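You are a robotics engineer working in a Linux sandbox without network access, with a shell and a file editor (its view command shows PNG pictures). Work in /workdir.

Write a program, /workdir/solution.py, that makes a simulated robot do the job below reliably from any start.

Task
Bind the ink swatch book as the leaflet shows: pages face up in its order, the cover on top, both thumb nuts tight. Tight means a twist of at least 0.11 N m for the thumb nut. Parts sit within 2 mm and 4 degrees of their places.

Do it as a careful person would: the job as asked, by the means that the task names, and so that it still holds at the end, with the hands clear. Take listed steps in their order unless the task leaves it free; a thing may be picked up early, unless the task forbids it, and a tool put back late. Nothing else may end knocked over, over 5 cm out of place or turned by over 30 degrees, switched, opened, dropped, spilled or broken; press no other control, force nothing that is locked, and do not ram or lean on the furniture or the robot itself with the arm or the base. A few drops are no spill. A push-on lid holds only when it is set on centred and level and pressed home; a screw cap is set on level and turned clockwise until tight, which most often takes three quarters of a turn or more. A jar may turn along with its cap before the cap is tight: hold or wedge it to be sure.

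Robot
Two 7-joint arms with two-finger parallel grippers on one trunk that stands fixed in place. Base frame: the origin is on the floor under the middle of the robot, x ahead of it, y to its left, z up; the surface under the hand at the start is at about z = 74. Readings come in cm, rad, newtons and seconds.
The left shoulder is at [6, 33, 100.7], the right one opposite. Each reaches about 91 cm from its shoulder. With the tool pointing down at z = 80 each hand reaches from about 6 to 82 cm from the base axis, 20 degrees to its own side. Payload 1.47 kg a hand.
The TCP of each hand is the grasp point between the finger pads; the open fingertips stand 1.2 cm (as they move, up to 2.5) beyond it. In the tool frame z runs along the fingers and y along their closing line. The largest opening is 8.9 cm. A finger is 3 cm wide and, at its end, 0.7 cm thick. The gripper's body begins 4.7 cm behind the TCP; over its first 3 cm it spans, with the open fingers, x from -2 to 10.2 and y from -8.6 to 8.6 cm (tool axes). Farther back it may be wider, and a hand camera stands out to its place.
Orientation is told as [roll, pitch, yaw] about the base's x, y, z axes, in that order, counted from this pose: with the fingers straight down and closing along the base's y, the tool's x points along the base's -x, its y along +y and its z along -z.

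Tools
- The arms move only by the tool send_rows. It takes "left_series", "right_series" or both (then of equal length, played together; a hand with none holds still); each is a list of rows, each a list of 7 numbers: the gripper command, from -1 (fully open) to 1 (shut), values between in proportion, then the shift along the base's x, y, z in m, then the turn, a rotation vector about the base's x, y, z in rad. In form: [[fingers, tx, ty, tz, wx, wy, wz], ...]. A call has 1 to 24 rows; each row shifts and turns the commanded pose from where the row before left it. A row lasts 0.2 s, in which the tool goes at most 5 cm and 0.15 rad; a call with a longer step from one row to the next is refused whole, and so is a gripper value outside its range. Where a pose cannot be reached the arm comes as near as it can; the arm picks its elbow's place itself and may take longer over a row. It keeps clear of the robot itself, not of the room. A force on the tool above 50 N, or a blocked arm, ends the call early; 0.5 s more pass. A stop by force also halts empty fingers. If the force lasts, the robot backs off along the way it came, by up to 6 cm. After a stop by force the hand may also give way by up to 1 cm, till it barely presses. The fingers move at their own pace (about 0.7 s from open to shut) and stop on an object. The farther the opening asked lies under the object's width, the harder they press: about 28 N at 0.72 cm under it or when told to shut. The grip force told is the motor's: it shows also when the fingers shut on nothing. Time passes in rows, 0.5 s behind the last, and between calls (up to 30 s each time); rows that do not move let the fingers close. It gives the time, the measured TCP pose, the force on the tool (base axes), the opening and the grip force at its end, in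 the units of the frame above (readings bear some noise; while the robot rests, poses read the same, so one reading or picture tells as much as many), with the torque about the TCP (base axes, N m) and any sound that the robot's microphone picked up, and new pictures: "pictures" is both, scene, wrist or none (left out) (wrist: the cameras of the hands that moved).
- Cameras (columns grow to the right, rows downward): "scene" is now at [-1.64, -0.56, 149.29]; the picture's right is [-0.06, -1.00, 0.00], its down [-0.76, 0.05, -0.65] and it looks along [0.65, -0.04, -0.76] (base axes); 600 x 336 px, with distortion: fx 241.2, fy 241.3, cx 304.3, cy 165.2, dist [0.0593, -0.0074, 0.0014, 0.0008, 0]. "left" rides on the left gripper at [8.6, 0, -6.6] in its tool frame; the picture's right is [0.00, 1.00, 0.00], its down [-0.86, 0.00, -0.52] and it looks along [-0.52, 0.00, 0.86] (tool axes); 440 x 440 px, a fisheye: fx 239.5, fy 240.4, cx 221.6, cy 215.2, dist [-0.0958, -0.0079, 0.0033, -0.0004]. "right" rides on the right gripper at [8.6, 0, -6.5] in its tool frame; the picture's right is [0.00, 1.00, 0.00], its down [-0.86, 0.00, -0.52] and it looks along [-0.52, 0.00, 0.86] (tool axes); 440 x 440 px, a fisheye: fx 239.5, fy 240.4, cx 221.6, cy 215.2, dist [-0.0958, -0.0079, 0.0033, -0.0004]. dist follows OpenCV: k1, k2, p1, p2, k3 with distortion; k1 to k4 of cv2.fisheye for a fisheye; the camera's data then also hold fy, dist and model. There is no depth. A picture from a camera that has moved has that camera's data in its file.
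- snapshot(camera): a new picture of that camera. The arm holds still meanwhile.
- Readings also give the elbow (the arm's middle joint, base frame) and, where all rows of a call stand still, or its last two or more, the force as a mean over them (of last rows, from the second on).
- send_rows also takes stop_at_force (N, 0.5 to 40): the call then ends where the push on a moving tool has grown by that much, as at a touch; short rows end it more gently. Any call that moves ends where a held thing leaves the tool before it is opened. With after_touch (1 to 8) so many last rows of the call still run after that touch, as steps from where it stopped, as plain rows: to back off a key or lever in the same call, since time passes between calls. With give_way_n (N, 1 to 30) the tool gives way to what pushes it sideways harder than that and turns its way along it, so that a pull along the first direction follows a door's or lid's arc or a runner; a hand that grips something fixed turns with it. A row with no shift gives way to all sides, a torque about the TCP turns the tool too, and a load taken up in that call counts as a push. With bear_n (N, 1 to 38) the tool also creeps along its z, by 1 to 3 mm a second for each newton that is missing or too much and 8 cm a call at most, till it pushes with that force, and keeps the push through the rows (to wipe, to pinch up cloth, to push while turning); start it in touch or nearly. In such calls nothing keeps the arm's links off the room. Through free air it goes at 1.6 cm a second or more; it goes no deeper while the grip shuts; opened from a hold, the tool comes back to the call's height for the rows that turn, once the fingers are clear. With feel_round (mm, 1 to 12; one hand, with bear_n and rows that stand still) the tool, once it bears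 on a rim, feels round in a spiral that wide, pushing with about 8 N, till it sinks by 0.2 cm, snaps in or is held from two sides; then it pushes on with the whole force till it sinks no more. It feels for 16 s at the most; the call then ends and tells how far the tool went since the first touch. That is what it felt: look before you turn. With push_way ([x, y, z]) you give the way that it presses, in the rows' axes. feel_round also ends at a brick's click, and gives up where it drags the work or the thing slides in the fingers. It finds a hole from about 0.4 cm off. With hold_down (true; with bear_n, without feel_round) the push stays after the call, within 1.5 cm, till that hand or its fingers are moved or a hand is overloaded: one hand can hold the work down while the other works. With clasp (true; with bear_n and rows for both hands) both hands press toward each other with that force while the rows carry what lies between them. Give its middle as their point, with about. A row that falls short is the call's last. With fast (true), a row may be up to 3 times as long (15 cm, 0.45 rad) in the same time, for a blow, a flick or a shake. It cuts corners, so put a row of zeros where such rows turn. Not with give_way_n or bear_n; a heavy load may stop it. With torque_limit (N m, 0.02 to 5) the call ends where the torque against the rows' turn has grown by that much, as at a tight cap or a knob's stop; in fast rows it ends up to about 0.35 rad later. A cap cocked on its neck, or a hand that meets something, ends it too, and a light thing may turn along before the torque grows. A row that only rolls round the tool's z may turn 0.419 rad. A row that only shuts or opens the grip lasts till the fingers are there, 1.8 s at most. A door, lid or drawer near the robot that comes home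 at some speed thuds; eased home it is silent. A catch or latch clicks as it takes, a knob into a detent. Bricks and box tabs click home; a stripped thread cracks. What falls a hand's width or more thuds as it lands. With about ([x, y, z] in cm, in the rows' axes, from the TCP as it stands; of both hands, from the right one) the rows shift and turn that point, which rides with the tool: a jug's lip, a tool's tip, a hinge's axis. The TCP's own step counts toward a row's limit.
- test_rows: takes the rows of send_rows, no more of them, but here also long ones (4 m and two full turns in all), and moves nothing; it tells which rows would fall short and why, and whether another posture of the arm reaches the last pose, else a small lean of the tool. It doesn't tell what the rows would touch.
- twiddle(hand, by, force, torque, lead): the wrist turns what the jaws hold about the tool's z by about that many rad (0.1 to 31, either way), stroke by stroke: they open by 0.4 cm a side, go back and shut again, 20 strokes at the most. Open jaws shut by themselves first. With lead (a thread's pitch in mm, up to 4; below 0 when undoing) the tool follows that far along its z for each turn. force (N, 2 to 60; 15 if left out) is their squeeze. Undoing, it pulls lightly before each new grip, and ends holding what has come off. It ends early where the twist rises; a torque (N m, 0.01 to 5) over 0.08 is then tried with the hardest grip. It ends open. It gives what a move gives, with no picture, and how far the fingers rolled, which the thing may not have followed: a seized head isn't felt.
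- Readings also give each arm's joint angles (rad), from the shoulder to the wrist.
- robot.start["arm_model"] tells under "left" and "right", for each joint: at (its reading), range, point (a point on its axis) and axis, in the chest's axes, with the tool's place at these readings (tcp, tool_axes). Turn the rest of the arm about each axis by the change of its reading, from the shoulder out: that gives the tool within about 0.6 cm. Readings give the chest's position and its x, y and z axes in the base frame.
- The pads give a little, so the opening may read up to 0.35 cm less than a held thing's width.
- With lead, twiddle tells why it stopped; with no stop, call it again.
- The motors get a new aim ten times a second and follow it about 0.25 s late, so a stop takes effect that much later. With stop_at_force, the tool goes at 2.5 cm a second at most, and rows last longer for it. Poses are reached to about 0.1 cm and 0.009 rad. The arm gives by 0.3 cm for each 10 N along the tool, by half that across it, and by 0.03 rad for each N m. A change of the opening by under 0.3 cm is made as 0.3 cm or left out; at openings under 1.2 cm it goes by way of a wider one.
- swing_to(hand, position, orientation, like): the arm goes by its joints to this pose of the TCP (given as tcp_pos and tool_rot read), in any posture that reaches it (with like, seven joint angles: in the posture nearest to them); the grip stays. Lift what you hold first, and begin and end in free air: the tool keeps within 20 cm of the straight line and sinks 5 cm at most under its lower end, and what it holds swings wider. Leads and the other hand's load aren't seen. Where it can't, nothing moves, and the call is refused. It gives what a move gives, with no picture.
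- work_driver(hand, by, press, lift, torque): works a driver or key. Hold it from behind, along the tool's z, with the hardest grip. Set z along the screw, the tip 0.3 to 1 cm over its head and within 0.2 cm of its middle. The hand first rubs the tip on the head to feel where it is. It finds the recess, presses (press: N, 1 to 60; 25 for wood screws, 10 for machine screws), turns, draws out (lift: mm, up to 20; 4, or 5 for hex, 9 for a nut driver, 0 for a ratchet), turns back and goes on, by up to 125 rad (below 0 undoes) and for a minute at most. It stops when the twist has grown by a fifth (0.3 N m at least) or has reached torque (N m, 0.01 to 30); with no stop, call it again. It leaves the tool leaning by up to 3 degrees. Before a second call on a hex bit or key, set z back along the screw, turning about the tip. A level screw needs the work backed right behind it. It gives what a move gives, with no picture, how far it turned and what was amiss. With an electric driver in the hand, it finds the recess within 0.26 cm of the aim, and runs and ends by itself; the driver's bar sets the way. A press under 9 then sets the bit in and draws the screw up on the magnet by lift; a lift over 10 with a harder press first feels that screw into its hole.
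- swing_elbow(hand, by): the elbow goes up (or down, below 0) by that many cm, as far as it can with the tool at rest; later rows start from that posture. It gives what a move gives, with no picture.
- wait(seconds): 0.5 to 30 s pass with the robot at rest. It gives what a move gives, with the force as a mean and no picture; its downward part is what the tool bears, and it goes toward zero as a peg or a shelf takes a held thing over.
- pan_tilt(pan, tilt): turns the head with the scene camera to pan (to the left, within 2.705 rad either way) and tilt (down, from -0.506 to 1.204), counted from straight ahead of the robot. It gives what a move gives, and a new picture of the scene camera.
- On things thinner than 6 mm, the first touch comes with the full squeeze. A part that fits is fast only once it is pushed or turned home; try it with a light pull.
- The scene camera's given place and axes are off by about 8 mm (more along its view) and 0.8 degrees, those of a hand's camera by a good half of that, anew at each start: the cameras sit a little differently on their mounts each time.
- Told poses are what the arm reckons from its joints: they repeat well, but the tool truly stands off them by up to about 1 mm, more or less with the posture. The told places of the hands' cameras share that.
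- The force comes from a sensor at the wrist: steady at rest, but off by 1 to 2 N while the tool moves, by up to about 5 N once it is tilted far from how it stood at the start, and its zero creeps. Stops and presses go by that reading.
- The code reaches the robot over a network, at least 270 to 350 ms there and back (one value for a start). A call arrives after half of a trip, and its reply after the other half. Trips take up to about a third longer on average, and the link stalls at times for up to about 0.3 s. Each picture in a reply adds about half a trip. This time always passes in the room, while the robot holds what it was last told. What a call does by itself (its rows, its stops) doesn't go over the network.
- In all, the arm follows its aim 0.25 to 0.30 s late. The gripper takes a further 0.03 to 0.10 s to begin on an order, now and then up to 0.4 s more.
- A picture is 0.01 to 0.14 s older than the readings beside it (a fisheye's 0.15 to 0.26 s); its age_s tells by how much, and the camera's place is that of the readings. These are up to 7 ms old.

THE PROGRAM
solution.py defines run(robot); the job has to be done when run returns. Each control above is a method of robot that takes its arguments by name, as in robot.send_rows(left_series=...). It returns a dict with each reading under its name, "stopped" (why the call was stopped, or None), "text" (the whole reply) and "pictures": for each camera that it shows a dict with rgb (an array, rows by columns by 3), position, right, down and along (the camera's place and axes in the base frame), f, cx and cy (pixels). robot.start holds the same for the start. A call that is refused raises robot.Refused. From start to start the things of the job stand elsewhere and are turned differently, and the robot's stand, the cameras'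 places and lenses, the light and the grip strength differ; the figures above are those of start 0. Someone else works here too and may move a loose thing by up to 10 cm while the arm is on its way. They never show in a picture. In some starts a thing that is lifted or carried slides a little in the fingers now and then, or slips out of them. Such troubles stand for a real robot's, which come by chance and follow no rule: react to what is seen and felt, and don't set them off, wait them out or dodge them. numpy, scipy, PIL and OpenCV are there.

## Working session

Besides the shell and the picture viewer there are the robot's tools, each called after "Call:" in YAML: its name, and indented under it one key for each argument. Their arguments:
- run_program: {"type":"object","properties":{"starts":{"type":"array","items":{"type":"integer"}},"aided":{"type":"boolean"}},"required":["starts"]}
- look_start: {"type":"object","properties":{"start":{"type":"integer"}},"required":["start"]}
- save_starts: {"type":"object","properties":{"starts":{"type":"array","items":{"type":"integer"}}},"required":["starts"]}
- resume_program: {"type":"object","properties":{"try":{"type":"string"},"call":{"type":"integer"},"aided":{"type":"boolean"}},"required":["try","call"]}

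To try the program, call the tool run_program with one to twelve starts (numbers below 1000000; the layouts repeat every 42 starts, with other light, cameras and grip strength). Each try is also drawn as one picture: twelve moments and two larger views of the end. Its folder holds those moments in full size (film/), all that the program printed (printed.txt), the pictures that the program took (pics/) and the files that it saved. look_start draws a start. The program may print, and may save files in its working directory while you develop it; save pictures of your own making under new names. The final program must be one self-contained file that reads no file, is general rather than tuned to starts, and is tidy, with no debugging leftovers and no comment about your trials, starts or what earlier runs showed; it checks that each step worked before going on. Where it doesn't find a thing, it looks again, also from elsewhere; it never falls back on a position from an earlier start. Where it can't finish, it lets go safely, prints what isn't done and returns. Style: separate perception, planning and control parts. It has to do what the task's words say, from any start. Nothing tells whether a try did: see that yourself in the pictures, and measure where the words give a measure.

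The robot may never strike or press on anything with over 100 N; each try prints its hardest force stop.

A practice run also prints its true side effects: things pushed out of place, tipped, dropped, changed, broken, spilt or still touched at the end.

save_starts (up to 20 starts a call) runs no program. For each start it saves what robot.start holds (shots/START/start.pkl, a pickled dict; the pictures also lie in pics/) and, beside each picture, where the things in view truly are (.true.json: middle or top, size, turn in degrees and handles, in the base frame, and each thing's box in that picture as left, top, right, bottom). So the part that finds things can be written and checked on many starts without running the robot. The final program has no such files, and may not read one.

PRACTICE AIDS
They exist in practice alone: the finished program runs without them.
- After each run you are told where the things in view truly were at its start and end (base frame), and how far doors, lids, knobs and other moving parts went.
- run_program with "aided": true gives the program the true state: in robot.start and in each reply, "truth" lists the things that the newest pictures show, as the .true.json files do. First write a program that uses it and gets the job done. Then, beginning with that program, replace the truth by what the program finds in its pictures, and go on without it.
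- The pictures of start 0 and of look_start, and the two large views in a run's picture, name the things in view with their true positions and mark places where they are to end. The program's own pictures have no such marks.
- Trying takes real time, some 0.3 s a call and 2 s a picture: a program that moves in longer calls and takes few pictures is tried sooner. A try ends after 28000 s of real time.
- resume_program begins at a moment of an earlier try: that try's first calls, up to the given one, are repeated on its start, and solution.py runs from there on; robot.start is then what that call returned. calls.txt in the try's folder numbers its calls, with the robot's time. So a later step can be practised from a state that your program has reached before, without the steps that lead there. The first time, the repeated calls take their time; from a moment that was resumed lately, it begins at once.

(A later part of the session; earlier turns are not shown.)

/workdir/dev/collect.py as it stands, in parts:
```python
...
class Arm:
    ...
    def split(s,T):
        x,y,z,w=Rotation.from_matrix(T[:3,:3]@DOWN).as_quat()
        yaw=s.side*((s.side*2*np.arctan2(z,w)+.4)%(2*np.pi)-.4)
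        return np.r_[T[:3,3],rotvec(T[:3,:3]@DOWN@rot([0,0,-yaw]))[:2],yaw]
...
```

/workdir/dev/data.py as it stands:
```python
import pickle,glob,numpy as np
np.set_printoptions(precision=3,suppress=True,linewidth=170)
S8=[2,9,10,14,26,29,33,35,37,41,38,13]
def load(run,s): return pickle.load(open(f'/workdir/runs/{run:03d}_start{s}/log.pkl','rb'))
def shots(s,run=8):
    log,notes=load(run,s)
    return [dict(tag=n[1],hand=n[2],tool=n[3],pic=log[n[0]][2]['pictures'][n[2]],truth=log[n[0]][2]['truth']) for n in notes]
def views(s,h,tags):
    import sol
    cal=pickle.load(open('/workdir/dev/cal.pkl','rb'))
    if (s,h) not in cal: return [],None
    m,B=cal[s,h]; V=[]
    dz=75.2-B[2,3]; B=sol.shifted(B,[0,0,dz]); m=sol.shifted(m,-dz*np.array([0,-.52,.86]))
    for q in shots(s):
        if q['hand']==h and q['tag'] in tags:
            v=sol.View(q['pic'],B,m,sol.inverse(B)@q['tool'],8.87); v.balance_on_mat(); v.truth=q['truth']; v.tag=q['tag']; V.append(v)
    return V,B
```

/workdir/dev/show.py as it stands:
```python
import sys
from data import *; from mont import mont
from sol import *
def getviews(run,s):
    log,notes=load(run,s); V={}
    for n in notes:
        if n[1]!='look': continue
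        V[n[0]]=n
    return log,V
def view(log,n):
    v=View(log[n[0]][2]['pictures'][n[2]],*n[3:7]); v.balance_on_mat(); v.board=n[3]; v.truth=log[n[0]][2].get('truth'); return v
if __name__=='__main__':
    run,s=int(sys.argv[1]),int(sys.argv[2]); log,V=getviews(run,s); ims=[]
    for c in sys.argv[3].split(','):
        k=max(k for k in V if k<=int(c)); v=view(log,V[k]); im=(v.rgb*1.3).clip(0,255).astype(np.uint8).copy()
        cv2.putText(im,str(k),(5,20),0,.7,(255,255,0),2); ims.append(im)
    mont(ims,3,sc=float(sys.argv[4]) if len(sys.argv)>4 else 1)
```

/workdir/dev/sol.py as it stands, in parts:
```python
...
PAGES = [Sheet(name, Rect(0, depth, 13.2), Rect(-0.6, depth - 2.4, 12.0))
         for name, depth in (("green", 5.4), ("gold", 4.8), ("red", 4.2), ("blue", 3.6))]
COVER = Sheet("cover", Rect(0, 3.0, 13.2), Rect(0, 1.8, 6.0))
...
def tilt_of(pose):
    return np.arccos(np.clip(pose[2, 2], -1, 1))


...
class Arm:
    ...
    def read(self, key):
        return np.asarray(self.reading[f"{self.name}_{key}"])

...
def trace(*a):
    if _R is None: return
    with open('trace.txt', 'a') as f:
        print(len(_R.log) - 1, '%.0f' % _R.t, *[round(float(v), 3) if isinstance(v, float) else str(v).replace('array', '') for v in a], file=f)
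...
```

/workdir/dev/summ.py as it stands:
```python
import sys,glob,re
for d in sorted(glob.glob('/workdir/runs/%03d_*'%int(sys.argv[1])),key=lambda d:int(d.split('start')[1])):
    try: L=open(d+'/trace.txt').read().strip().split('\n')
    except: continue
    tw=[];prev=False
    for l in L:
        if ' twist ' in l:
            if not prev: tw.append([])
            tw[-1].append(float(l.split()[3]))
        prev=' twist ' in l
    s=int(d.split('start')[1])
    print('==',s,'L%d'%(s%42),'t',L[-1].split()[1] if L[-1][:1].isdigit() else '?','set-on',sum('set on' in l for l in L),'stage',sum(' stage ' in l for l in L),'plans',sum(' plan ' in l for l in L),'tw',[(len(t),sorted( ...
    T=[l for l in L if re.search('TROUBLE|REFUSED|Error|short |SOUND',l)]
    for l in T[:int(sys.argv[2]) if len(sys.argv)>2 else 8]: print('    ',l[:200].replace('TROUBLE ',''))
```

Call:
run_program:
  starts: [331,335,337,373,345,346,350,352,355,362,369,371]
  aided: true

```text
start 331: the program ran to its end; ended at 898 s after 444 calls; force stops 0; side effects: none; picture: runs/038_start331/film.png
truly, at the start (base frame, cm): green swatch page middle [72.1, -7.5, 75.8], turned -90.0 degrees; gold swatch page middle [56.9, -7.5, 75.8], turned -90.0 degrees; red swatch page middle [72.7, 28.5, 75.8], turned -90.0 degrees; blue swatch page middle [65.0, -7.5, 75.8], turned -90.0 degrees; swatch book cover middle [65.3, 28.5, 75.8], turned -90.0 degrees; thumb nut middle [66.6, 39.1, 74.5], turned -113.0 degrees; thumb nut middle [51.5, 35.3, 75.0], turned 94.0 degrees; binding board middle [66.5, 10.5, 74.8], turned -90.0 degrees; binding plate middle [68.4, 10.5, 76.1], turned -90.0 degrees
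truly, at the end (base frame, cm): green swatch page middle [68.6, 10.6, 75.3], turned -90.0 degrees; gold swatch page middle [68.9, 10.6, 75.5], turned -90.0 degrees; red swatch page middle [69.2, 10.6, 75.8], turned -90.0 degrees; blue swatch page middle [69.5, 10.6, 76.0], turned -90.0 degrees; swatch book cover middle [69.8, 10.6, 76.2], turned -90.0 degrees; thumb nut middle [70.0, 15.1, 76.9], turned 175.0 degrees; thumb nut middle [70.0, 5.9, 76.9], turned 138.0 degrees; binding board middle [66.5, 10.5, 74.8], turned -90.0 degrees; binding plate middle [68.4, 10.6, 76.1], turned -91.0 degrees

start 335: the program ran to its end; ended at 1234 s after 526 calls; force stops 0; side effects: none; picture: runs/038_start335/film.png
truly, at the start (base frame, cm): green swatch page middle [77.1, -27.5, 75.8], turned -90.0 degrees; gold swatch page middle [61.9, -27.5, 75.8], turned -90.0 degrees; red swatch page middle [77.7, 8.5, 75.8], turned -90.0 degrees; blue swatch page middle [70.0, -27.5, 75.8], turned -90.0 degrees; swatch book cover middle [70.3, 8.5, 75.8], turned -90.0 degrees; thumb nut middle [67.8, -4.3, 75.4], turned -78.0 degrees; thumb nut middle [59.6, -1.2, 75.4], turned -13.0 degrees; binding board middle [71.5, -9.5, 74.8], turned -90.0 degrees; binding plate middle [73.5, -9.5, 76.1], turned -90.0 degrees
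truly, at the end (base frame, cm): green swatch page middle [73.6, -9.5, 75.3], turned -90.0 degrees; gold swatch page middle [73.8, -9.5, 75.5], turned -90.0 degrees; red swatch page middle [74.1, -9.5, 75.8], turned -90.0 degrees; blue swatch page middle [74.5, -9.6, 76.0], turned -91.0 degrees; swatch book cover middle [74.7, -9.6, 76.2], turned -91.0 degrees; thumb nut middle [75.0, -14.2, 76.9], turned -83.0 degrees; thumb nut middle [75.0, -5.0, 76.9], turned -92.0 degrees; binding board middle [71.4, -9.5, 74.8], turned -90.0 degrees; binding plate middle [73.4, -9.6, 76.1], turned -90.0 degrees

start 337: the program ran to its end; ended at 904 s after 406 calls; force stops 0; side effects: none; picture: runs/038_start337/film.png
truly, at the start (base frame, cm): green swatch page middle [72.1, -12.5, 75.8], turned -90.0 degrees; gold swatch page middle [56.9, -12.5, 75.8], turned -90.0 degrees; red swatch page middle [72.7, 23.5, 75.8], turned -90.0 degrees; blue swatch page middle [65.0, -12.5, 75.8], turned -90.0 degrees; swatch book cover middle [65.3, 23.5, 75.8], turned -90.0 degrees; thumb nut middle [54.0, 21.9, 75.4], turned -45.0 degrees; thumb nut middle [55.0, 7.7, 75.4], turned 77.0 degrees; binding board middle [66.5, 5.5, 74.8], turned -90.0 degrees; binding plate middle [68.4, 5.5, 76.1], turned -90.0 degrees
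truly, at the end (base frame, cm): green swatch page middle [68.7, 5.5, 75.3], turned -90.0 degrees; gold swatch page middle [69.3, 5.5, 77.0], turned -90.0 degrees; red swatch page middle [72.7, 23.5, 75.8], turned -90.0 degrees; blue swatch page middle [65.0, -12.5, 75.8], turned -90.0 degrees; swatch book cover middle [65.3, 23.5, 75.8], turned -90.0 degrees; thumb nut middle [55.0, 7.7, 75.4], turned 77.0 degrees
Stopped, as the gold sheet is not in sight. Not done: the gold sheet is not on the posts; the red sheet is not on the posts; the blue sheet is not on the posts; the cover sheet is not on the posts; the left nut is not tight; the right nut is not tight.

start 373: the program ran to its end; ended at 877 s after 426 calls; force stops 0; side effects: none; picture: runs/038_start373/film.png
truly, at the start (base frame, cm): green swatch page middle [72.1, -7.5, 75.8], turned -90.0 degrees; gold swatch page middle [56.9, -7.5, 75.8], turned -90.0 degrees; red swatch page middle [72.7, 28.5, 75.8], turned -90.0 degrees; blue swatch page middle [65.0, -7.5, 75.8], turned -90.0 degrees; swatch book cover middle [65.3, 28.5, 75.8], turned -90.0 degrees; thumb nut middle [66.6, 39.1, 74.5], turned -113.0 degrees; thumb nut middle [51.5, 35.3, 75.0], turned 94.0 degrees; binding board middle [66.5, 10.5, 74.8], turned -90.0 degrees; binding plate middle [68.4, 10.5, 76.1], turned -90.0 degrees
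truly, at the end (base frame, cm): green swatch page middle [68.5, 10.4, 75.3], turned -90.0 degrees; gold swatch page middle [68.9, 10.4, 75.5], turned -90.0 degrees; red swatch page middle [69.2, 10.4, 75.8], turned -90.0 degrees; blue swatch page middle [69.5, 10.4, 76.0], turned -90.0 degrees; swatch book cover middle [69.8, 10.5, 76.3], turned -90.0 degrees; thumb nut middle [70.0, 15.1, 76.9], turned 173.0 degrees; thumb nut middle [70.0, 5.9, 76.9], turned -49.0 degrees; binding board middle [66.5, 10.5, 74.8], turned -90.0 degrees; binding plate middle [68.4, 10.5, 76.1], turned -91.0 degrees

start 345: the program ran to its end; ended at 818 s after 410 calls; force stops 0; side effects: none; picture: runs/038_start345/film.png
truly, at the start (base frame, cm): green swatch page middle [67.1, -22.5, 75.8], turned -90.0 degrees; gold swatch page middle [51.9, -22.5, 75.8], turned -90.0 degrees; red swatch page middle [67.7, 13.5, 75.8], turned -90.0 degrees; blue swatch page middle [60.0, -22.5, 75.8], turned -90.0 degrees; swatch book cover middle [60.3, 13.5, 75.8], turned -90.0 degrees; thumb nut middle [69.0, 23.7, 75.0], turned -176.0 degrees; thumb nut middle [55.9, -13.3, 75.4], turned 93.0 degrees; binding board middle [61.5, -4.5, 74.8], turned -90.0 degrees; binding plate middle [63.5, -4.5, 76.1], turned -90.0 degrees
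truly, at the end (base frame, cm): green swatch page middle [63.6, -4.5, 75.3], turned -90.0 degrees; gold swatch page middle [63.9, -4.5, 75.5], turned -90.0 degrees; red swatch page middle [64.2, -4.5, 75.8], turned -90.0 degrees; blue swatch page middle [64.5, -4.5, 76.0], turned -91.0 degrees; swatch book cover middle [64.8, -4.5, 76.2], turned -91.0 degrees; thumb nut middle [65.1, 0.1, 76.9], turned 20.0 degrees; thumb nut middle [65.0, -9.1, 76.9], turned 41.0 degrees; binding board middle [61.5, -4.5, 74.8], turned -90.0 degrees; binding plate middle [63.5, -4.5, 76.1], turned -91.0 degrees

start 346: the program ran to its end; ended at 833 s after 404 calls; force stops 0; side effects: none; picture: runs/038_start346/film.png
truly, at the start (base frame, cm): green swatch page middle [72.1, -27.5, 75.8], turned -90.0 degrees; gold swatch page middle [56.9, -27.5, 75.8], turned -90.0 degrees; red swatch page middle [72.7, 8.5, 75.8], turned -90.0 degrees; blue swatch page middle [65.0, -27.5, 75.8], turned -90.0 degrees; swatch book cover middle [65.3, 8.5, 75.8], turned -90.0 degrees; thumb nut middle [51.8, -1.6, 74.9], turned 77.0 degrees; thumb nut middle [50.5, 14.8, 74.5], turned 142.0 degrees; binding board middle [66.5, -9.5, 74.8], turned -90.0 degrees
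truly, at the end (base frame, cm): green swatch page middle [68.6, -9.5, 75.3], turned -91.0 degrees; gold swatch page middle [68.9, -9.5, 75.5], turned -91.0 degrees; red swatch page middle [69.1, -9.5, 75.8], turned -91.0 degrees; blue swatch page middle [69.5, -9.5, 76.0], turned -91.0 degrees; swatch book cover middle [69.7, -9.5, 76.2], turned -90.0 degrees; thumb nut middle [70.0, -4.9, 76.9], turned 106.0 degrees; binding board middle [66.5, -9.5, 74.8], turned -90.0 degrees; binding plate middle [68.4, -9.5, 76.1], turned -91.0 degrees

start 350: the program ran to its end; ended at 789 s after 427 calls; force stops 0; side effects: none; picture: runs/038_start350/film.png
truly, at the start (base frame, cm): green swatch page middle [67.1, -17.5, 75.8], turned -90.0 degrees; gold swatch page middle [51.9, -17.5, 75.8], turned -90.0 degrees; red swatch page middle [67.7, 18.5, 75.8], turned -90.0 degrees; blue swatch page middle [60.0, -17.5, 75.8], turned -90.0 degrees; swatch book cover middle [60.3, 18.5, 75.8], turned -90.0 degrees; thumb nut middle [50.9, 7.3, 75.4], turned -22.0 degrees; thumb nut middle [76.5, 23.6, 75.0], turned 92.0 degrees; binding board middle [61.5, 0.5, 74.8], turned -90.0 degrees; binding plate middle [63.5, 0.5, 76.1], turned -90.0 degrees
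truly, at the end (base frame, cm): green swatch page middle [63.6, 0.5, 75.3], turned -90.0 degrees; gold swatch page middle [63.9, 0.5, 75.5], turned -90.0 degrees; red swatch page middle [64.2, 0.4, 75.8], turned -90.0 degrees; blue swatch page middle [64.5, 0.5, 76.0], turned -90.0 degrees; swatch book cover middle [64.8, 0.4, 76.2], turned -91.0 degrees; thumb nut middle [65.0, -4.1, 76.9], turned -79.0 degrees; thumb nut middle [65.1, 5.1, 76.9], turned 117.0 degrees

start 352: the program ran to its end; ended at 815 s after 420 calls; force stops 0; side effects: none; picture: runs/038_start352/film.png
truly, at the start (base frame, cm): green swatch page middle [67.1, -22.5, 75.8], turned -90.0 degrees; gold swatch page middle [51.9, -22.5, 75.8], turned -90.0 degrees; red swatch page middle [67.7, 13.5, 75.8], turned -90.0 degrees; blue swatch page middle [60.0, -22.5, 75.8], turned -90.0 degrees; swatch book cover middle [60.3, 13.5, 75.8], turned -90.0 degrees; thumb nut middle [50.0, -12.6, 75.4], turned -88.0 degrees; thumb nut middle [72.2, 23.7, 74.5], turned 170.0 degrees; binding board middle [61.5, -4.5, 74.8], turned -90.0 degrees; binding plate middle [63.5, -4.5, 76.1], turned -90.0 degrees
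truly, at the end (base frame, cm): green swatch page middle [63.6, -4.6, 75.3], turned -90.0 degrees; gold swatch page middle [63.9, -4.6, 75.5], turned -90.0 degrees; red swatch page middle [64.2, -4.6, 75.8], turned -90.0 degrees; blue swatch page middle [64.5, -4.5, 76.0], turned -90.0 degrees; swatch book cover middle [64.8, -4.5, 76.2], turned -90.0 degrees; thumb nut middle [65.0, -9.2, 76.9], turned -144.0 degrees; thumb nut middle [65.0, 0.0, 76.9], turned 77.0 degrees; binding board middle [61.5, -4.5, 74.8], turned -90.0 degrees; binding plate middle [63.5, -4.5, 76.1], turned -91.0 degrees

start 355: the program ran to its end; ended at 738 s after 374 calls; force stops 0; side effects: none; picture: runs/038_start355/film.png
truly, at the start (base frame, cm): green swatch page middle [67.1, -17.5, 75.8], turned -90.0 degrees; gold swatch page middle [51.9, -17.5, 75.8], turned -90.0 degrees; red swatch page middle [67.7, 18.5, 75.8], turned -90.0 degrees; blue swatch page middle [60.0, -17.5, 75.8], turned -90.0 degrees; swatch book cover middle [60.3, 18.5, 75.8], turned -90.0 degrees; thumb nut middle [55.7, 6.0, 75.4], turned -60.0 degrees; thumb nut middle [45.9, 7.7, 74.5], turned -98.0 degrees; binding board middle [61.5, 0.5, 74.8], turned -90.0 degrees; binding plate middle [63.4, 0.5, 76.1], turned -90.0 degrees
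truly, at the end (base frame, cm): green swatch page middle [63.6, 0.6, 75.3], turned -90.0 degrees; gold swatch page middle [63.9, 0.6, 75.5], turned -90.0 degrees; red swatch page middle [64.2, 0.5, 75.8], turned -91.0 degrees; blue swatch page middle [64.5, 0.5, 76.0], turned -90.0 degrees; swatch book cover middle [64.8, 0.5, 76.2], turned -90.0 degrees; thumb nut middle [65.0, -4.1, 76.9], turned -119.0 degrees; thumb nut middle [65.1, 5.1, 76.9], turned -102.0 degrees

start 362: the program ran to its end; ended at 842 s after 441 calls; force stops 0; side effects: none; picture: runs/038_start362/film.png
truly, at the start (base frame, cm): green swatch page middle [67.1, -17.5, 75.8], turned -90.0 degrees; gold swatch page middle [51.9, -17.5, 75.8], turned -90.0 degrees; red swatch page middle [67.7, 18.5, 75.8], turned -90.0 degrees; blue swatch page middle [60.0, -17.5, 75.8], turned -90.0 degrees; swatch book cover middle [60.3, 18.5, 75.8], turned -90.0 degrees; thumb nut middle [72.8, 25.8, 75.4], turned 56.0 degrees; thumb nut middle [45.0, 18.9, 74.5], turned -135.0 degrees; binding board middle [61.5, 0.5, 74.8], turned -90.0 degrees
truly, at the end (base frame, cm): green swatch page middle [63.6, 0.5, 75.3], turned -91.0 degrees; gold swatch page middle [63.8, 0.5, 75.5], turned -91.0 degrees; red swatch page middle [64.2, 0.5, 75.8], turned -91.0 degrees; blue swatch page middle [64.4, 0.5, 76.0], turned -91.0 degrees; swatch book cover middle [64.7, 0.5, 76.2], turned -91.0 degrees; thumb nut middle [65.1, 5.1, 76.9], turned -6.0 degrees; thumb nut middle [65.0, -4.1, 76.9], turned -60.0 degrees

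start 369: the program ran to its end; ended at 793 s after 396 calls; force stops 0; side effects: none; picture: runs/038_start369/film.png
truly, at the start (base frame, cm): green swatch page middle [67.1, -17.5, 75.8], turned -90.0 degrees; gold swatch page middle [51.9, -17.5, 75.8], turned -90.0 degrees; red swatch page middle [67.7, 18.5, 75.8], turned -90.0 degrees; blue swatch page middle [60.0, -17.5, 75.8], turned -90.0 degrees; swatch book cover middle [60.3, 18.5, 75.8], turned -90.0 degrees; thumb nut middle [58.0, 28.4, 75.0], turned -1.0 degrees; thumb nut middle [46.8, 8.5, 75.0], turned -162.0 degrees; binding board middle [61.5, 0.5, 74.8], turned -90.0 degrees; binding plate middle [63.4, 0.5, 76.1], turned -90.0 degrees
truly, at the end (base frame, cm): green swatch page middle [63.6, 0.6, 75.3], turned -91.0 degrees; gold swatch page middle [63.9, 0.5, 75.5], turned -91.0 degrees; red swatch page middle [64.2, 0.5, 75.8], turned -91.0 degrees; blue swatch page middle [64.5, 0.5, 76.0], turned -90.0 degrees; swatch book cover middle [64.8, 0.5, 76.3], turned -90.0 degrees; thumb nut middle [65.0, 5.1, 76.9], turned -167.0 degrees; thumb nut middle [64.9, -4.1, 76.9], turned -174.0 degrees

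start 371: the program ran to its end; ended at 796 s after 385 calls; force stops 0; side effects: none; picture: runs/038_start371/film.png
truly, at the start (base frame, cm): green swatch page middle [67.1, -17.5, 75.8], turned -90.0 degrees; gold swatch page middle [51.9, -17.5, 75.8], turned -90.0 degrees; red swatch page middle [67.7, 18.5, 75.8], turned -90.0 degrees; blue swatch page middle [60.0, -17.5, 75.8], turned -90.0 degrees; swatch book cover middle [60.3, 18.5, 75.8], turned -90.0 degrees; thumb nut middle [46.6, -0.3, 74.8], turned 73.0 degrees; thumb nut middle [55.3, 5.7, 75.4], turned 92.0 degrees; binding board middle [61.5, 0.5, 74.8], turned -90.0 degrees; binding plate middle [63.4, 0.5, 76.1], turned -90.0 degrees
truly, at the end (base frame, cm): green swatch page middle [63.6, 0.6, 75.3], turned -90.0 degrees; gold swatch page middle [63.9, 0.6, 75.5], turned -90.0 degrees; red swatch page middle [64.2, 0.6, 75.8], turned -90.0 degrees; blue swatch page middle [64.4, 0.6, 76.0], turned -90.0 degrees; swatch book cover middle [64.8, 0.6, 76.3], turned -90.0 degrees; thumb nut middle [65.0, -4.0, 76.9], turned -71.0 degrees; thumb nut middle [65.0, 5.2, 76.9], turned 32.0 degrees
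```

```bash
cd /workdir/dev; python3 summ.py 38 5; grep -n "" ../runs/038_start337/trace.txt | sed -n 14,60p | cut -c1-260
```

```text
== 331 L37 t 892 set-on 2 stage 3 plans 5 tw [(9, [0.22, 0.22]), (28, [0.2, 0.21])] 
     309 629 a part has slipped from the fingers
== 335 L41 t 1228 set-on 2 stage 0 plans 5 tw [(16, [0.19, 0.21]), (27, [0.2, 0.2])] 
== 337 L1 t 895 set-on 0 stage 0 plans 3 tw [] Stopped, as the gold sheet is not in sight. Not done: the gold sheet is not on the posts; the red sheet is not on the posts; the blue sheet is not on the posts; the cover sheet is not on the posts; th
     101 207 a part has slipped from the fingers
     107 220 the gold sheet is not in sight
     130 272 the gold sheet is not in sight
     153 325 the gold sheet is not in sight
     187 400 the fingers missed
== 345 L9 t 812 set-on 2 stage 1 plans 5 tw [(17, [0.21, 0.21]), (28, [0.19, 0.21])] 
== 346 L10 t 826 set-on 2 stage 1 plans 6 tw [(6, [0.21, 0.22]), (5, [0.24, 0.27])] 
     76 170 a part has slipped from the fingers
== 350 L14 t 783 set-on 2 stage 1 plans 5 tw [(28, [0.18, 0.19]), (28, [0.17, 0.18])] 
== 352 L16 t 810 set-on 2 stage 1 plans 5 tw [(28, [0.19, 0.19]), (27, [0.21, 0.21])] 
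== 355 L19 t 732 set-on 2 stage 1 plans 5 tw [(6, [0.21, 0.25]), (5, [0.21, 0.22])] 
== 362 L26 t 835 set-on 2 stage 2 plans 5 tw [(28, [0.17, 0.18]), (28, [0.2, 0.21])] 
== 369 L33 t 786 set-on 2 stage 2 plans 5 tw [(4, [0.23, 0.23]), (7, [0.23, 0.23])] 
== 371 L35 t 790 set-on 2 stage 1 plans 5 tw [(7, [0.24, 0.25]), (7, [0.21, 0.28])] 
== 373 L37 t 871 set-on 2 stage 3 plans 5 tw [(5, [0.23, 0.26]), (10, [0.25, 0.26])] 
14:90 185 plan gold left 0.023 [-11.563 -17.962   0.73 ] [0. 0.] [0.    0.    1.642] [ 0.  0. -1.] [0.45 0.   0.46]
15:98 202 take left 4.8 4.8 10.9 [-0.1  0.5 -0.1]
16:101 207 stopped left the held thing left the tool; th s now the measured one [ 0.539 -0.046  5.355] [0.5 0.4 0. ]
17:101 207 TROUBLE a part has slipped from the fingers
18:107 220 TROUBLE the gold sheet is not in sight
19:116 234 survey left {'red': ([ 4.273, 18.069,  0.73 ]), 'cover': ([-3.124, 18.054,  0.73 ]), 'blue': ([ -3.475, -17.999,   0.73 ]), 'gold': ([ 0.754, -0.047,  1.877])} [([-13.531,   2.353,   0.   ]), ([-14.663,  16.537,   0.   ])]
20:125 254 survey right {'red': ([ 4.273, 18.069,  0.73 ]), 'cover': ([-3.124, 18.054,  0.73 ]), 'blue': ([ -3.475, -18.033,   0.73 ]), 'gold': ([ 0.707, -0.108,  1.88 ])} [([-13.524,   2.194,   0.   ]), ([-14.663,  16.537,   0.   ])]
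21:130 272 TROUBLE the gold sheet is not in sight
22:139 287 survey left {'red': ([ 4.261, 18.072,  0.73 ]), 'cover': ([-3.139, 18.048,  0.73 ]), 'blue': ([ -3.475, -18.033,   0.73 ]), 'gold': ([ 0.743, -0.048,  1.863])} [([-13.556,   2.356,   0.   ]), ([-14.671,  16.529,   0.   ])]
23:148 307 survey right {'red': ([ 4.261, 18.072,  0.73 ]), 'cover': ([-3.139, 18.048,  0.73 ]), 'blue': ([ -3.468, -18.048,   0.73 ]), 'gold': ([ 0.722, -0.111,  1.831])} [([-13.5 ,   2.23,   0.  ]), ([-14.671,  16.529,   0.   ])]
24:153 325 TROUBLE the gold sheet is not in sight
25:162 339 survey left {'red': ([ 4.259, 18.042,  0.73 ]), 'cover': ([-3.138, 18.02 ,  0.73 ]), 'blue': ([ -3.468, -18.048,   0.73 ]), 'gold': ([ 0.739, -0.074,  1.88 ])} [([-13.556,   2.356,   0.   ]), ([-14.671,  16.529,   0.   ])]
26:171 360 survey right {'red': ([ 4.259, 18.042,  0.73 ]), 'cover': ([-3.138, 18.02 ,  0.73 ]), 'blue': ([ -3.469, -18.01 ,   0.73 ]), 'gold': ([ 0.71 , -0.104,  1.869])} [([-13.45 ,   2.177,   0.   ]), ([-14.671,  16.529,   0.   ])]
27:176 378 plan gold left 3.644 [ 0.709 -0.094  1.863] [0.594 0.   ] [0.538 2.    0.728] [-0.594  0.    -0.804] [-10.    -7.    -0.07]
28:180 388 sighting [ 0.698 -0.074  1.8  ] (([-0.011,  0.02 , -0.064]), ([ 0.007, -0.008, -0.   ])) [-0.021  0.001  0.   ]
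29:183 395 stopped left  the force on the tool changed b  along as the tool got [0.742 1.941 2.403] [-0.2  0.3  1. ]
30:187 400 take left 3.997 3.48 1.1 [-1.7  0.1  3.4]
31:187 400 TROUBLE the fingers missed
32:191 407 TROUBLE the gold sheet is not in sight
33:200 423 survey left {'red': ([ 4.254, 18.046,  0.73 ]), 'cover': ([-3.142, 18.03 ,  0.73 ]), 'blue': ([ -3.469, -18.01 ,   0.73 ]), 'gold': ([ 0.794, -0.008,  1.926])} [([-13.575,   2.375,   0.   ]), ([-14.682,  16.548,   0.   ])]
34:209 443 survey right {'red': ([ 4.254, 18.046,  0.73 ]), 'cover': ([-3.142, 18.03 ,  0.73 ]), 'blue': ([ -3.463, -18.035,   0.73 ]), 'gold': ([ 0.758, -0.077,  1.866])} [([-13.526,   2.227,   0.   ]), ([-14.682,  16.548,   0.   ])]
35:212 455 TROUBLE the gold sheet is not in sight
36:221 471 survey left {'red': ([ 4.263, 18.064,  0.73 ]), 'cover': ([-3.136, 18.042,  0.73 ]), 'blue': ([ -3.463, -18.035,   0.73 ]), 'gold': ([ 0.797, -0.019,  1.902])} [([-13.575,   2.375,   0.   ]), ([-14.676,  16.567,   0.   ])]
37:230 491 survey right {'red': ([ 4.263, 18.064,  0.73 ]), 'cover': ([-3.136, 18.042,  0.73 ]), 'blue': ([ -3.457, -18.017,   0.73 ]), 'gold': ([ 0.781, -0.064,  1.864])} [([-13.469,   2.148,   0.   ]), ([-14.676,  16.567,   0.   ])]
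38:233 503 TROUBLE the gold sheet is not in sight
39:242 518 survey left {'red': ([ 4.265, 18.056,  0.73 ]), 'cover': ([-3.144, 18.037,  0.73 ]), 'blue': ([ -3.457, -18.017,   0.73 ]), 'gold': ([ 0.798, -0.03 ,  1.876])} [([-13.553,   2.331,   0.   ]), ([-14.682,  16.548,   0.   ])]
40:251 538 survey right {'red': ([ 4.265, 18.056,  0.73 ]), 'cover': ([-3.144, 18.037,  0.73 ]), 'blue': ([ -3.464, -18.013,   0.73 ]), 'gold': ([ 0.756, -0.062,  1.899])} [([-13.45 ,   2.207,   0.   ]), ([-14.682,  16.548,   0.   ])]
41:256 557 TROUBLE the gold sheet is not in sight
42:265 572 survey left {'red': ([ 4.263, 18.048,  0.73 ]), 'cover': ([-3.146, 18.025,  0.73 ]), 'blue': ([ -3.464, -18.013,   0.73 ]), 'gold': ([ 0.789, -0.042,  1.847])} [([-13.547,   2.285,   0.   ]), ([-14.676,  16.567,   0.   ])]
43:274 592 survey right {'red': ([ 4.263, 18.048,  0.73 ]), 'cover': ([-3.146, 18.025,  0.73 ]), 'blue': ([ -3.461, -18.04 ,   0.73 ]), 'gold': ([ 0.783, -0.082,  1.854])} [([-13.553,   2.181,   0.   ]), ([-14.676,  16.567,   0.   ])]
44:277 604 TROUBLE the gold sheet is not in sight
45:286 620 survey left {'red': ([ 4.246, 18.043,  0.73 ]), 'cover': ([-3.171, 18.02 ,  0.73 ]), 'blue': ([ -3.461, -18.04 ,   0.73 ]), 'gold': ([ 0.775, -0.05 ,  1.828])} [([-13.556,   2.356,   0.   ]), ([-14.694,  16.53 ,   0.   ])]
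46:295 640 survey right {'red': ([ 4.246, 18.043,  0.73 ]), 'cover': ([-3.171, 18.02 ,  0.73 ]), 'blue': ([ -3.458, -18.027,   0.73 ]), 'gold': ([ 0.775, -0.07 ,  1.864])} [([-13.45 ,   2.125,   0.   ]), ([-14.694,  16.53 ,   0.   ])]
47:298 652 TROUBLE the gold sheet is not in sight
48:307 667 survey left {'red': ([ 4.253, 18.028,  0.73 ]), 'cover': ([-3.149, 18.011,  0.73 ]), 'blue': ([ -3.458, -18.027,   0.73 ]), 'gold': ([ 0.795, -0.032,  1.899])} [([-13.556,   2.356,   0.   ]), ([-14.7  ,  16.561,   0.   ])]
49:316 688 survey right {'red': ([ 4.253, 18.028,  0.73 ]), 'cover': ([-3.149, 18.011,  0.73 ]), 'blue': ([ -3.461, -18.017,   0.73 ]), 'gold': ([ 0.766, -0.074,  1.911])} [([-13.45,   2.  ,   0.  ]), ([-14.7  ,  16.561,   0.   ])]
50:319 700 TROUBLE the gold sheet is not in sight
51:328 716 survey left {'red': ([ 4.259, 18.024,  0.73 ]), 'cover': ([-3.146, 18.001,  0.73 ]), 'blue': ([ -3.461, -18.017,   0.73 ]), 'gold': ([ 0.786, -0.058,  1.862])} [([-13.553,   2.331,   0.   ]), ([-14.661,  16.553,   0.   ])]
52:337 737 survey right {'red': ([ 4.259, 18.024,  0.73 ]), 'cover': ([-3.146, 18.001,  0.73 ]), 'blue': ([ -3.459, -18.047,   0.73 ]), 'gold': ([ 0.783, -0.064,  1.844])} [([-13.478,   2.222,   0.   ]), ([-14.661,  16.553,   0.   ])]
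53:340 749 TROUBLE the gold sheet is not in sight
54:349 764 survey left {'red': ([ 4.244, 18.042,  0.73 ]), 'cover': ([-3.168, 18.022,  0.73 ]), 'blue': ([ -3.459, -18.047,   0.73 ]), 'gold': ([ 0.768, -0.047,  1.858])} [([-13.547,   2.285,   0.   ]), ([-14.7  ,  16.561,   0.   ])]
55:358 786 survey right {'red': ([ 4.244, 18.042,  0.73 ]), 'cover': ([-3.168, 18.022,  0.73 ]), 'blue': ([ -3.462, -18.009,   0.73 ]), 'gold': ([ 0.768, -0.062,  1.892])} [([-13.45 ,   2.207,   0.   ]), ([-14.7  ,  16.561,   0.   ])]
56:361 798 TROUBLE the gold sheet is not in sight
57:370 814 survey left {'red': ([ 4.261, 18.053,  0.73 ]), 'cover': ([-3.136, 18.031,  0.73 ]), 'blue': ([ -3.462, -18.009,   0.73 ]), 'gold': ([ 0.789, -0.021,  1.892])} [([-13.553,   2.331,   0.   ]), ([-14.642,  16.538,   0.   ])]
58:379 834 survey right {'red': ([ 4.261, 18.053,  0.73 ]), 'cover': ([-3.136, 18.031,  0.73 ]), 'blue': ([ -3.455, -18.023,   0.73 ]), 'gold': ([ 0.789, -0.048,  1.857])} [([-13.528,   2.276,   0.   ]), ([-14.642,  16.538,   0.   ])]
59:382 846 TROUBLE the gold sheet is not in sight
60:391 861 survey left {'red': ([ 4.241, 18.033,  0.73 ]), 'cover': ([-3.16 , 18.014,  0.73 ]), 'blue': ([ -3.455, -18.023,   0.73 ]), 'gold': ([ 0.771, -0.027,  1.901])} [([-13.556,   2.356,   0.   ]), ([-14.682,  16.548,   0.   ])]
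```

```bash
cd /workdir/dev; python3 show.py 38 337 107,128,130,174,176,180,191,212,233 1; python3 - <<'E'
from data import *
log,n=load(38,337)
for c in (107,191): print([t for t in log[c][2]['truth'] if 'gold' in t['name']])
E
ls; ls *.pkl; sed -n 1,60p $(grep -l drops.pkl *.py | grep -v tdrop | head -1)
```

```text
[{'name': 'gold swatch page', 'centre': [69.2, 5.4, 77.0], 'size': [13.2, 4.8, 0.2], 'yaw': -90.0, 'tilt': 37, 'foot_top_z': [75.4, 78.5]}]
[{'name': 'gold swatch page', 'centre': [69.3, 5.5, 77.0], 'size': [13.2, 4.8, 0.2], 'yaw': -90.0, 'tilt': 38, 'foot_top_z': [75.4, 78.6]}]
base.py
build.sh
cal.pkl
cam.py
collect.py
data.py
dropexp.py
drops.pkl
drops.py
ed.py
exp1.py
exp2.py
fit0.py
fit1.py
l1.txt
l2.txt
mkexp.py
mont.py
old
pm.py
rec.py
show.py
sol.py
src
summ.py
t1.py
t10.py
t11.py
t12.py
t13.py
t14.py
t2.py
t20.py
t21.py
t3.py
t4.py
t5.py
t7.py
t8.py
t9.py
tdrop.py
tloop.py
tnut.py
tplan.py
x0.npy
cal.pkl
drops.pkl
# own small physics model: resting poses of sheets that fall on the way
import mujoco, pickle
from sol import *
ALL=PAGES+[COVER]; HOME=dict(green=(3.65,-18),gold=(-11.55,-18),red=(4.25,18),blue=(-3.47,-18),cover=(-3.15,18))
def box(c,s,extra=''): return f'<geom type="box" pos="{c[0]/100} {c[1]/100} {c[2]/100}" size="{s[0]/200} {s[1]/200} {s[2]/200}" {extra}/>'
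def scene(k):
    g=box((-1.95,0,-.75),(28,54,.9))+box((0,0,-2.2),(100,100,2))+box((0,0,-.15),(8.2,15.7,.3))
    for y in (4.6,-4.6): g+=f'<geom type="cylinder" pos=".0155 {y/100} .0105" size=".002 .0105"/>'
    for i,s in enumerate(ALL):
        x,y=HOME[s.name]; d=s.outline.depth
        for b in (3,-3): g+=box((x,y+b,.1),(d-.8,.8,.8))
        if i<k: g+=box((2.85-d/2,0,.23*i+.115),(d,13.2,.23))
        else: g+=f'<body name="{s.name}" pos="{x/100} {y/100} .00616"><freejoint/>{box((0,0,0),(d,13.2,.23),"density=\'700\'")}</body>'
    return mujoco.MjModel.from_xml_string(f'<mujoco><option timestep=".001" cone="elliptic"/><default><geom friction=".7" solref=".005 1"/></default><worldbody>{g}</worldbody></mujoco>')
rng=np.random.default_rng(1); out=[]
for k,s in enumerate(ALL):
    m=scene(k)
    for n in range(80):
        d=mujoco.MjData(m); a=np.array(HOME[s.name]); b=np.array([2.85-s.outline.depth/2,0]); f=rng.uniform(.05,1)
        d.qpos[:3]=np.r_[a+(b-a)*f+rng.normal(size=2)*.3,3.7]/100; d.qvel[:2]=unit(b-a)*rng.uniform(.05,.2); d.qvel[3:6]=rng.normal(size=3)*[1,2,.5]
        d.qpos[3:7]=np.roll(Rotation.from_rotvec(rng.normal(size=3)*.04).as_quat(),1)
        mujoco.mj_step(m,d,1500); P={}
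        for t in ALL[k:]:
            B=d.body(t.name); P[t.name]=pose_of(B.xpos*100,B.xmat.reshape(3,3).copy())@pose_of(.115*Z)
        out.append((k,f,P))
pickle.dump(out,open('drops.pkl','wb'))
for k in range(5):
    r=np.array([[abs(np.arcsin(P[ALL[k].name][2,0])),tilt_of(P[ALL[k].name])] for kk,f,P in out if kk==k])
    print(ALL[k].name,np.histogram(r[:,0],[0,.02,.1,.2,.3,.4,.6,.9,2])[0],(r[:,1]>1.5).sum())
```

View /workdir/v.png

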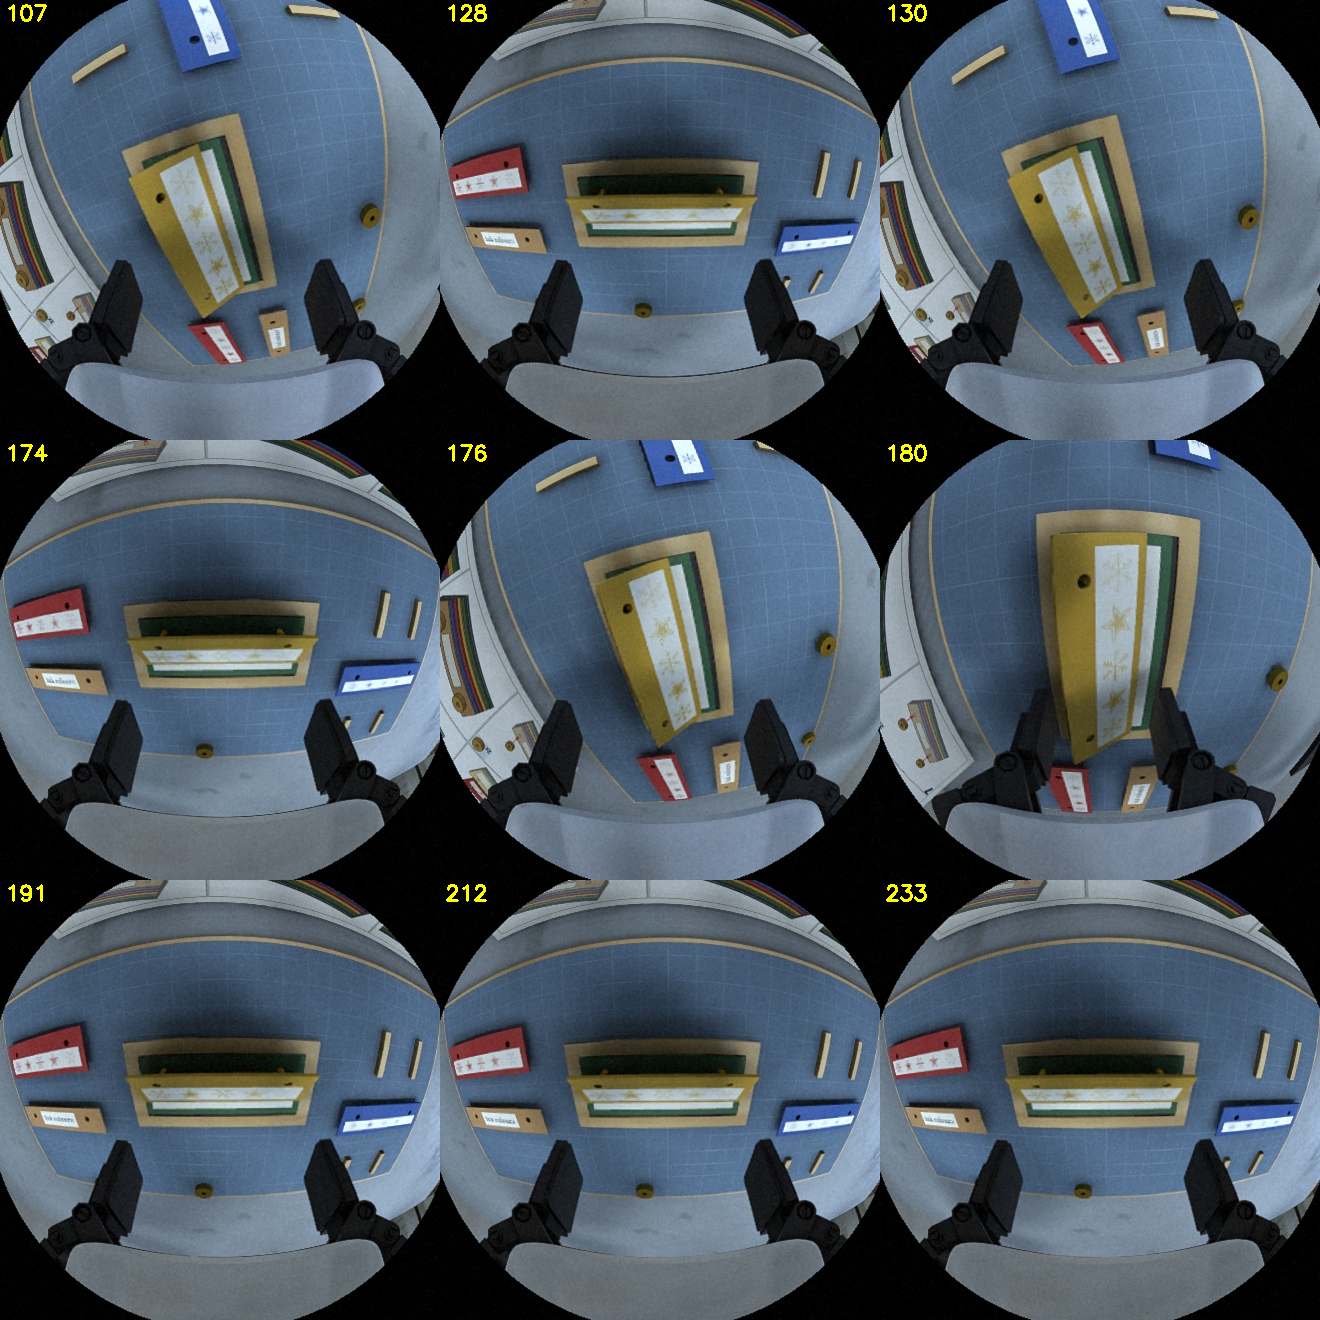

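```bash
cd /workdir/dev; python3 - <<'E'
import glob,re,numpy as np
tot=0;slips=0
for f in sorted(glob.glob('/workdir/runs/0*/trace.txt')):
    L=open(f).read().split('\n'); tot+=1
    for i,l in enumerate(L):
        if ' plan ' in l:
            v=[np.array(x.split(),float) for x in re.findall(r'\[([^\]]*)\]',l)]
            try: cost=float(l.split()[5])
            except: continue
            if len(v)>=5 and len(v[1])==2 and (np.abs(v[1]).max()>0.03 or v[0][2]<0.3):
                nxt=[m for m in L[i+1:i+14] if 'TROUBLE' in m or ' plan ' in m or 'CHECK' in m][:1]
                print(f.split('/')[3],l.split()[3],'c%.1f'%cost,v[0],v[1],'rel',v[3].round(2),'RELAY' if v[4][2]<0 else '','->',(nxt[0].split('TROUBLE')[1] if nxt and 'TROUBLE' in nxt[0] else 'ok'))
print(tot)
E
cat dropexp.py; python3 - <<'E'
import pickle,numpy as np,sys
sys.path.insert(0,'/workdir/dev')
from sol import *
ALL=PAGES+[COVER]
out=pickle.load(open('/workdir/dev/drops.pkl','rb'))
for k in range(5):
    r=np.array([[abs(np.arcsin(P[ALL[k].name][2,0])),tilt_of(P[ALL[k].name])] for kk,f,P in out if kk==k])
    print(ALL[k].name,np.histogram(r[:,0],[0,.02,.1,.2,.3,.4,.6,.9,2])[0],(r[:,1]>1.5).sum())
E
```

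```text
020_start129 green c0.3 [  2.533 -11.415   0.603] [ 0.007 -0.045] rel [-0.   0.1 -1. ]  -> ok
020_start130 green c0.0 [  2.607 -11.504   0.644] [ 0.002 -0.045] rel [-0. -0. -1.]  -> ok
020_start130 gold c0.1 [ -9.485 -15.152   0.806] [-0.138 -0.   ] rel [ 0.  0. -1.]  -> ok
020_start130 cover c0.1 [-0.922  8.575  1.093] [ 0.009 -0.052] rel [ 0.  0. -1.]  -> ok
020_start131 green c0.0 [ 1.743 -8.377  1.854] [-0.017  0.164] rel [ 0.  0. -1.]  -> ok
020_start131 gold c1.1 [ -7.777 -12.872   0.54 ] [-0.201  0.008] rel [ 0.04  0.1  -0.99]  -> ok
020_start131 cover c0.2 [-1.257 12.134  0.943] [ 0.014 -0.055] rel [ 0.04 -0.   -1.  ]  -> ok
020_start132 green c0.0 [ 1.636 -6.096  1.949] [0.011 0.303] rel [ 0.  0. -1.]  -> ok
020_start132 red c0.0 [2.204 6.705 1.73 ] [-0.19  -0.216] rel [ 0.  0. -1.]  -> ok
020_start132 cover c0.0 [-1.131  9.586  0.988] [ 0.014 -0.048] rel [ 0.  0. -1.]  -> ok
020_start133 green c0.0 [ 1.828 -8.855  1.682] [-0.003  0.149] rel [ 0.  0. -1.]  -> ok
020_start133 gold c1.7 [ -7.697 -12.379   0.378] [-0.192  0.003] rel [ 0.19  0.1  -0.98]  -> ok
020_start133 cover c0.6 [0.404 2.9   1.807] [0.474 0.03 ] rel [ 0.   -0.2  -0.98]  -> ok
020_start134 green c0.0 [ 1.623 -8.509  1.745] [-0.003  0.158] rel [ 0.  0. -1.]  -> ok
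020_start134 red c0.0 [2.651 9.386 1.674] [-0.    -0.148] rel [ 0. -0. -1.]  -> ok
020_start135 blue c0.1 [-0.729 -6.747  0.911] [0.025 0.15 ] rel [-0.02 -0.   -1.  ]  -> ok
020_start136 green c0.0 [ 1.778 -8.928  1.739] [-0.004  0.152] rel [ 0.  0. -1.]  -> ok
020_start136 gold c1.4 [-5.985 -9.434  0.752] [ 0.306 -0.006] rel [-0.12  0.1  -0.99]  -> ok
020_start136 red c0.4 [2.406 9.001 1.696] [-0.003 -0.143] rel [ 0.    0.2  -0.98]  -> ok
020_start137 green c0.3 [  2.379 -11.644   0.546] [ 0.003 -0.052] rel [-0.   0.1 -1. ]  -> ok
020_start137 gold c1.8 [ -7.848 -12.801   0.386] [-0.199  0.002] rel [ 0.2   0.1  -0.98]  -> ok
020_start137 red c0.0 [2.447 9.206 1.685] [ 0.   -0.15] rel [-0.  0. -1.]  -> ok
020_start138 green c0.1 [  2.939 -14.497   0.766] [ 0.005 -0.118] rel [ 0.  0. -1.]  -> ok
020_start138 gold c0.1 [-2.964 -5.079  0.74 ] [-0.002 -0.039] rel [-0.   0.1 -1. ]  ->  the gold sheet does not go onto the posts
020_start138 gold c0.8 [-9.925  6.214 -0.07 ] [0. 0.] rel [ 0.  0. -1.]  ->  the gold sheet has moved
020_start138 gold c0.8 [-12.244  11.662  -0.07 ] [0. 0.] rel [ 0.  0. -1.]  -> ok
020_start138 red c0.2 [2.192 8.302 1.787] [-0.001 -0.153] rel [ 0.  -0.1 -1. ]  -> ok
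020_start138 blue c0.4 [-0.244 -5.207  1.523] [0.424 0.014] rel [-0.    0.2  -0.98]  -> ok
021_start145 green c3.3 [ 0.1   -0.206  1.619] [0.492 0.001] rel [-0.3  -0.1  -0.95]  -> ok
033_start209 red c0.9 [-9.878 16.975 -0.07 ] [0. 0.] rel [ 0.  0. -1.]  -> ok
037_start335 red c0.9 [-9.987 17.012 -0.07 ] [0. 0.] rel [ 0.  0. -1.]  -> ok
037_start344 green c0.0 [  2.99  -13.367   0.656] [ 0.005 -0.064] rel [-0. -0. -1.]  -> ok
038_start337 gold c3.6 [ 0.709 -0.094  1.863] [0.594 0.   ] rel [-0.59  0.   -0.8 ] RELAY ->  the fingers missed
038_start346 green c0.0 [ 1.419 -6.426  1.851] [0.004 0.291] rel [-0. -0. -1.]  -> ok
147

# ---- experiment: let every sheet go once on the way, to practise the recovery
_rng = None; _dropped = set()
_lay = SheetWork.lay; _send = Arm.send
def lay(self, arm, hold, goal):
    global _rng
    if _rng is None: _rng = np.random.default_rng(int(abs(arm.robot.start['left_tcp_pos'][0]) * 100))
    if self.sheet.name not in _dropped and self.threaded(goal):
        _dropped.add(self.sheet.name); arm.let_go = _rng.uniform(0.3, 1.0)
    try: return _lay(self, arm, hold, goal)
    finally: arm.let_go = None
def send(self, steps, **options):
    if getattr(self, 'let_go', None) is None or len(steps) < 5: return _send(self, steps, **options)
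    k = int(self.let_go * (len(steps) - 1)); self.let_go = None
    f = lambda w: float(1 - 2 * w / FULL_OPENING)
    rows = [[f(self.grip if i < k - 1 else self.grip + 1.2), *map(float, s / 100), *map(float, t)] for i, (s, t) in enumerate(steps[:k + 1])]
    rows += [[f(self.grip + 1.2)] + [0.] * 6] * 2 + [[f(self.grip)] + [0.] * 6] * 2
    self.call('send_rows', **{self.name + '_series': rows[:24]}); self.track_aim()
    trace('DROP', k, len(steps), self.tool[:3, 3])
    return 'the held thing left the tool'
SheetWork.lay = lay; Arm.send = send
def checkpoint(bench):
    trace('CHECKPOINT'); bench.withdraw(); raise SystemExit
green [55  1  1  0  0 15  8  0] 0
gold [26  9 14 17  1 13  0  0] 0
red [53  2  0  1  1  6 15  2] 0
blue [58  0  0  0  0 17  5  0] 0
cover [52  0  0  0  5 19  4  0] 0
```

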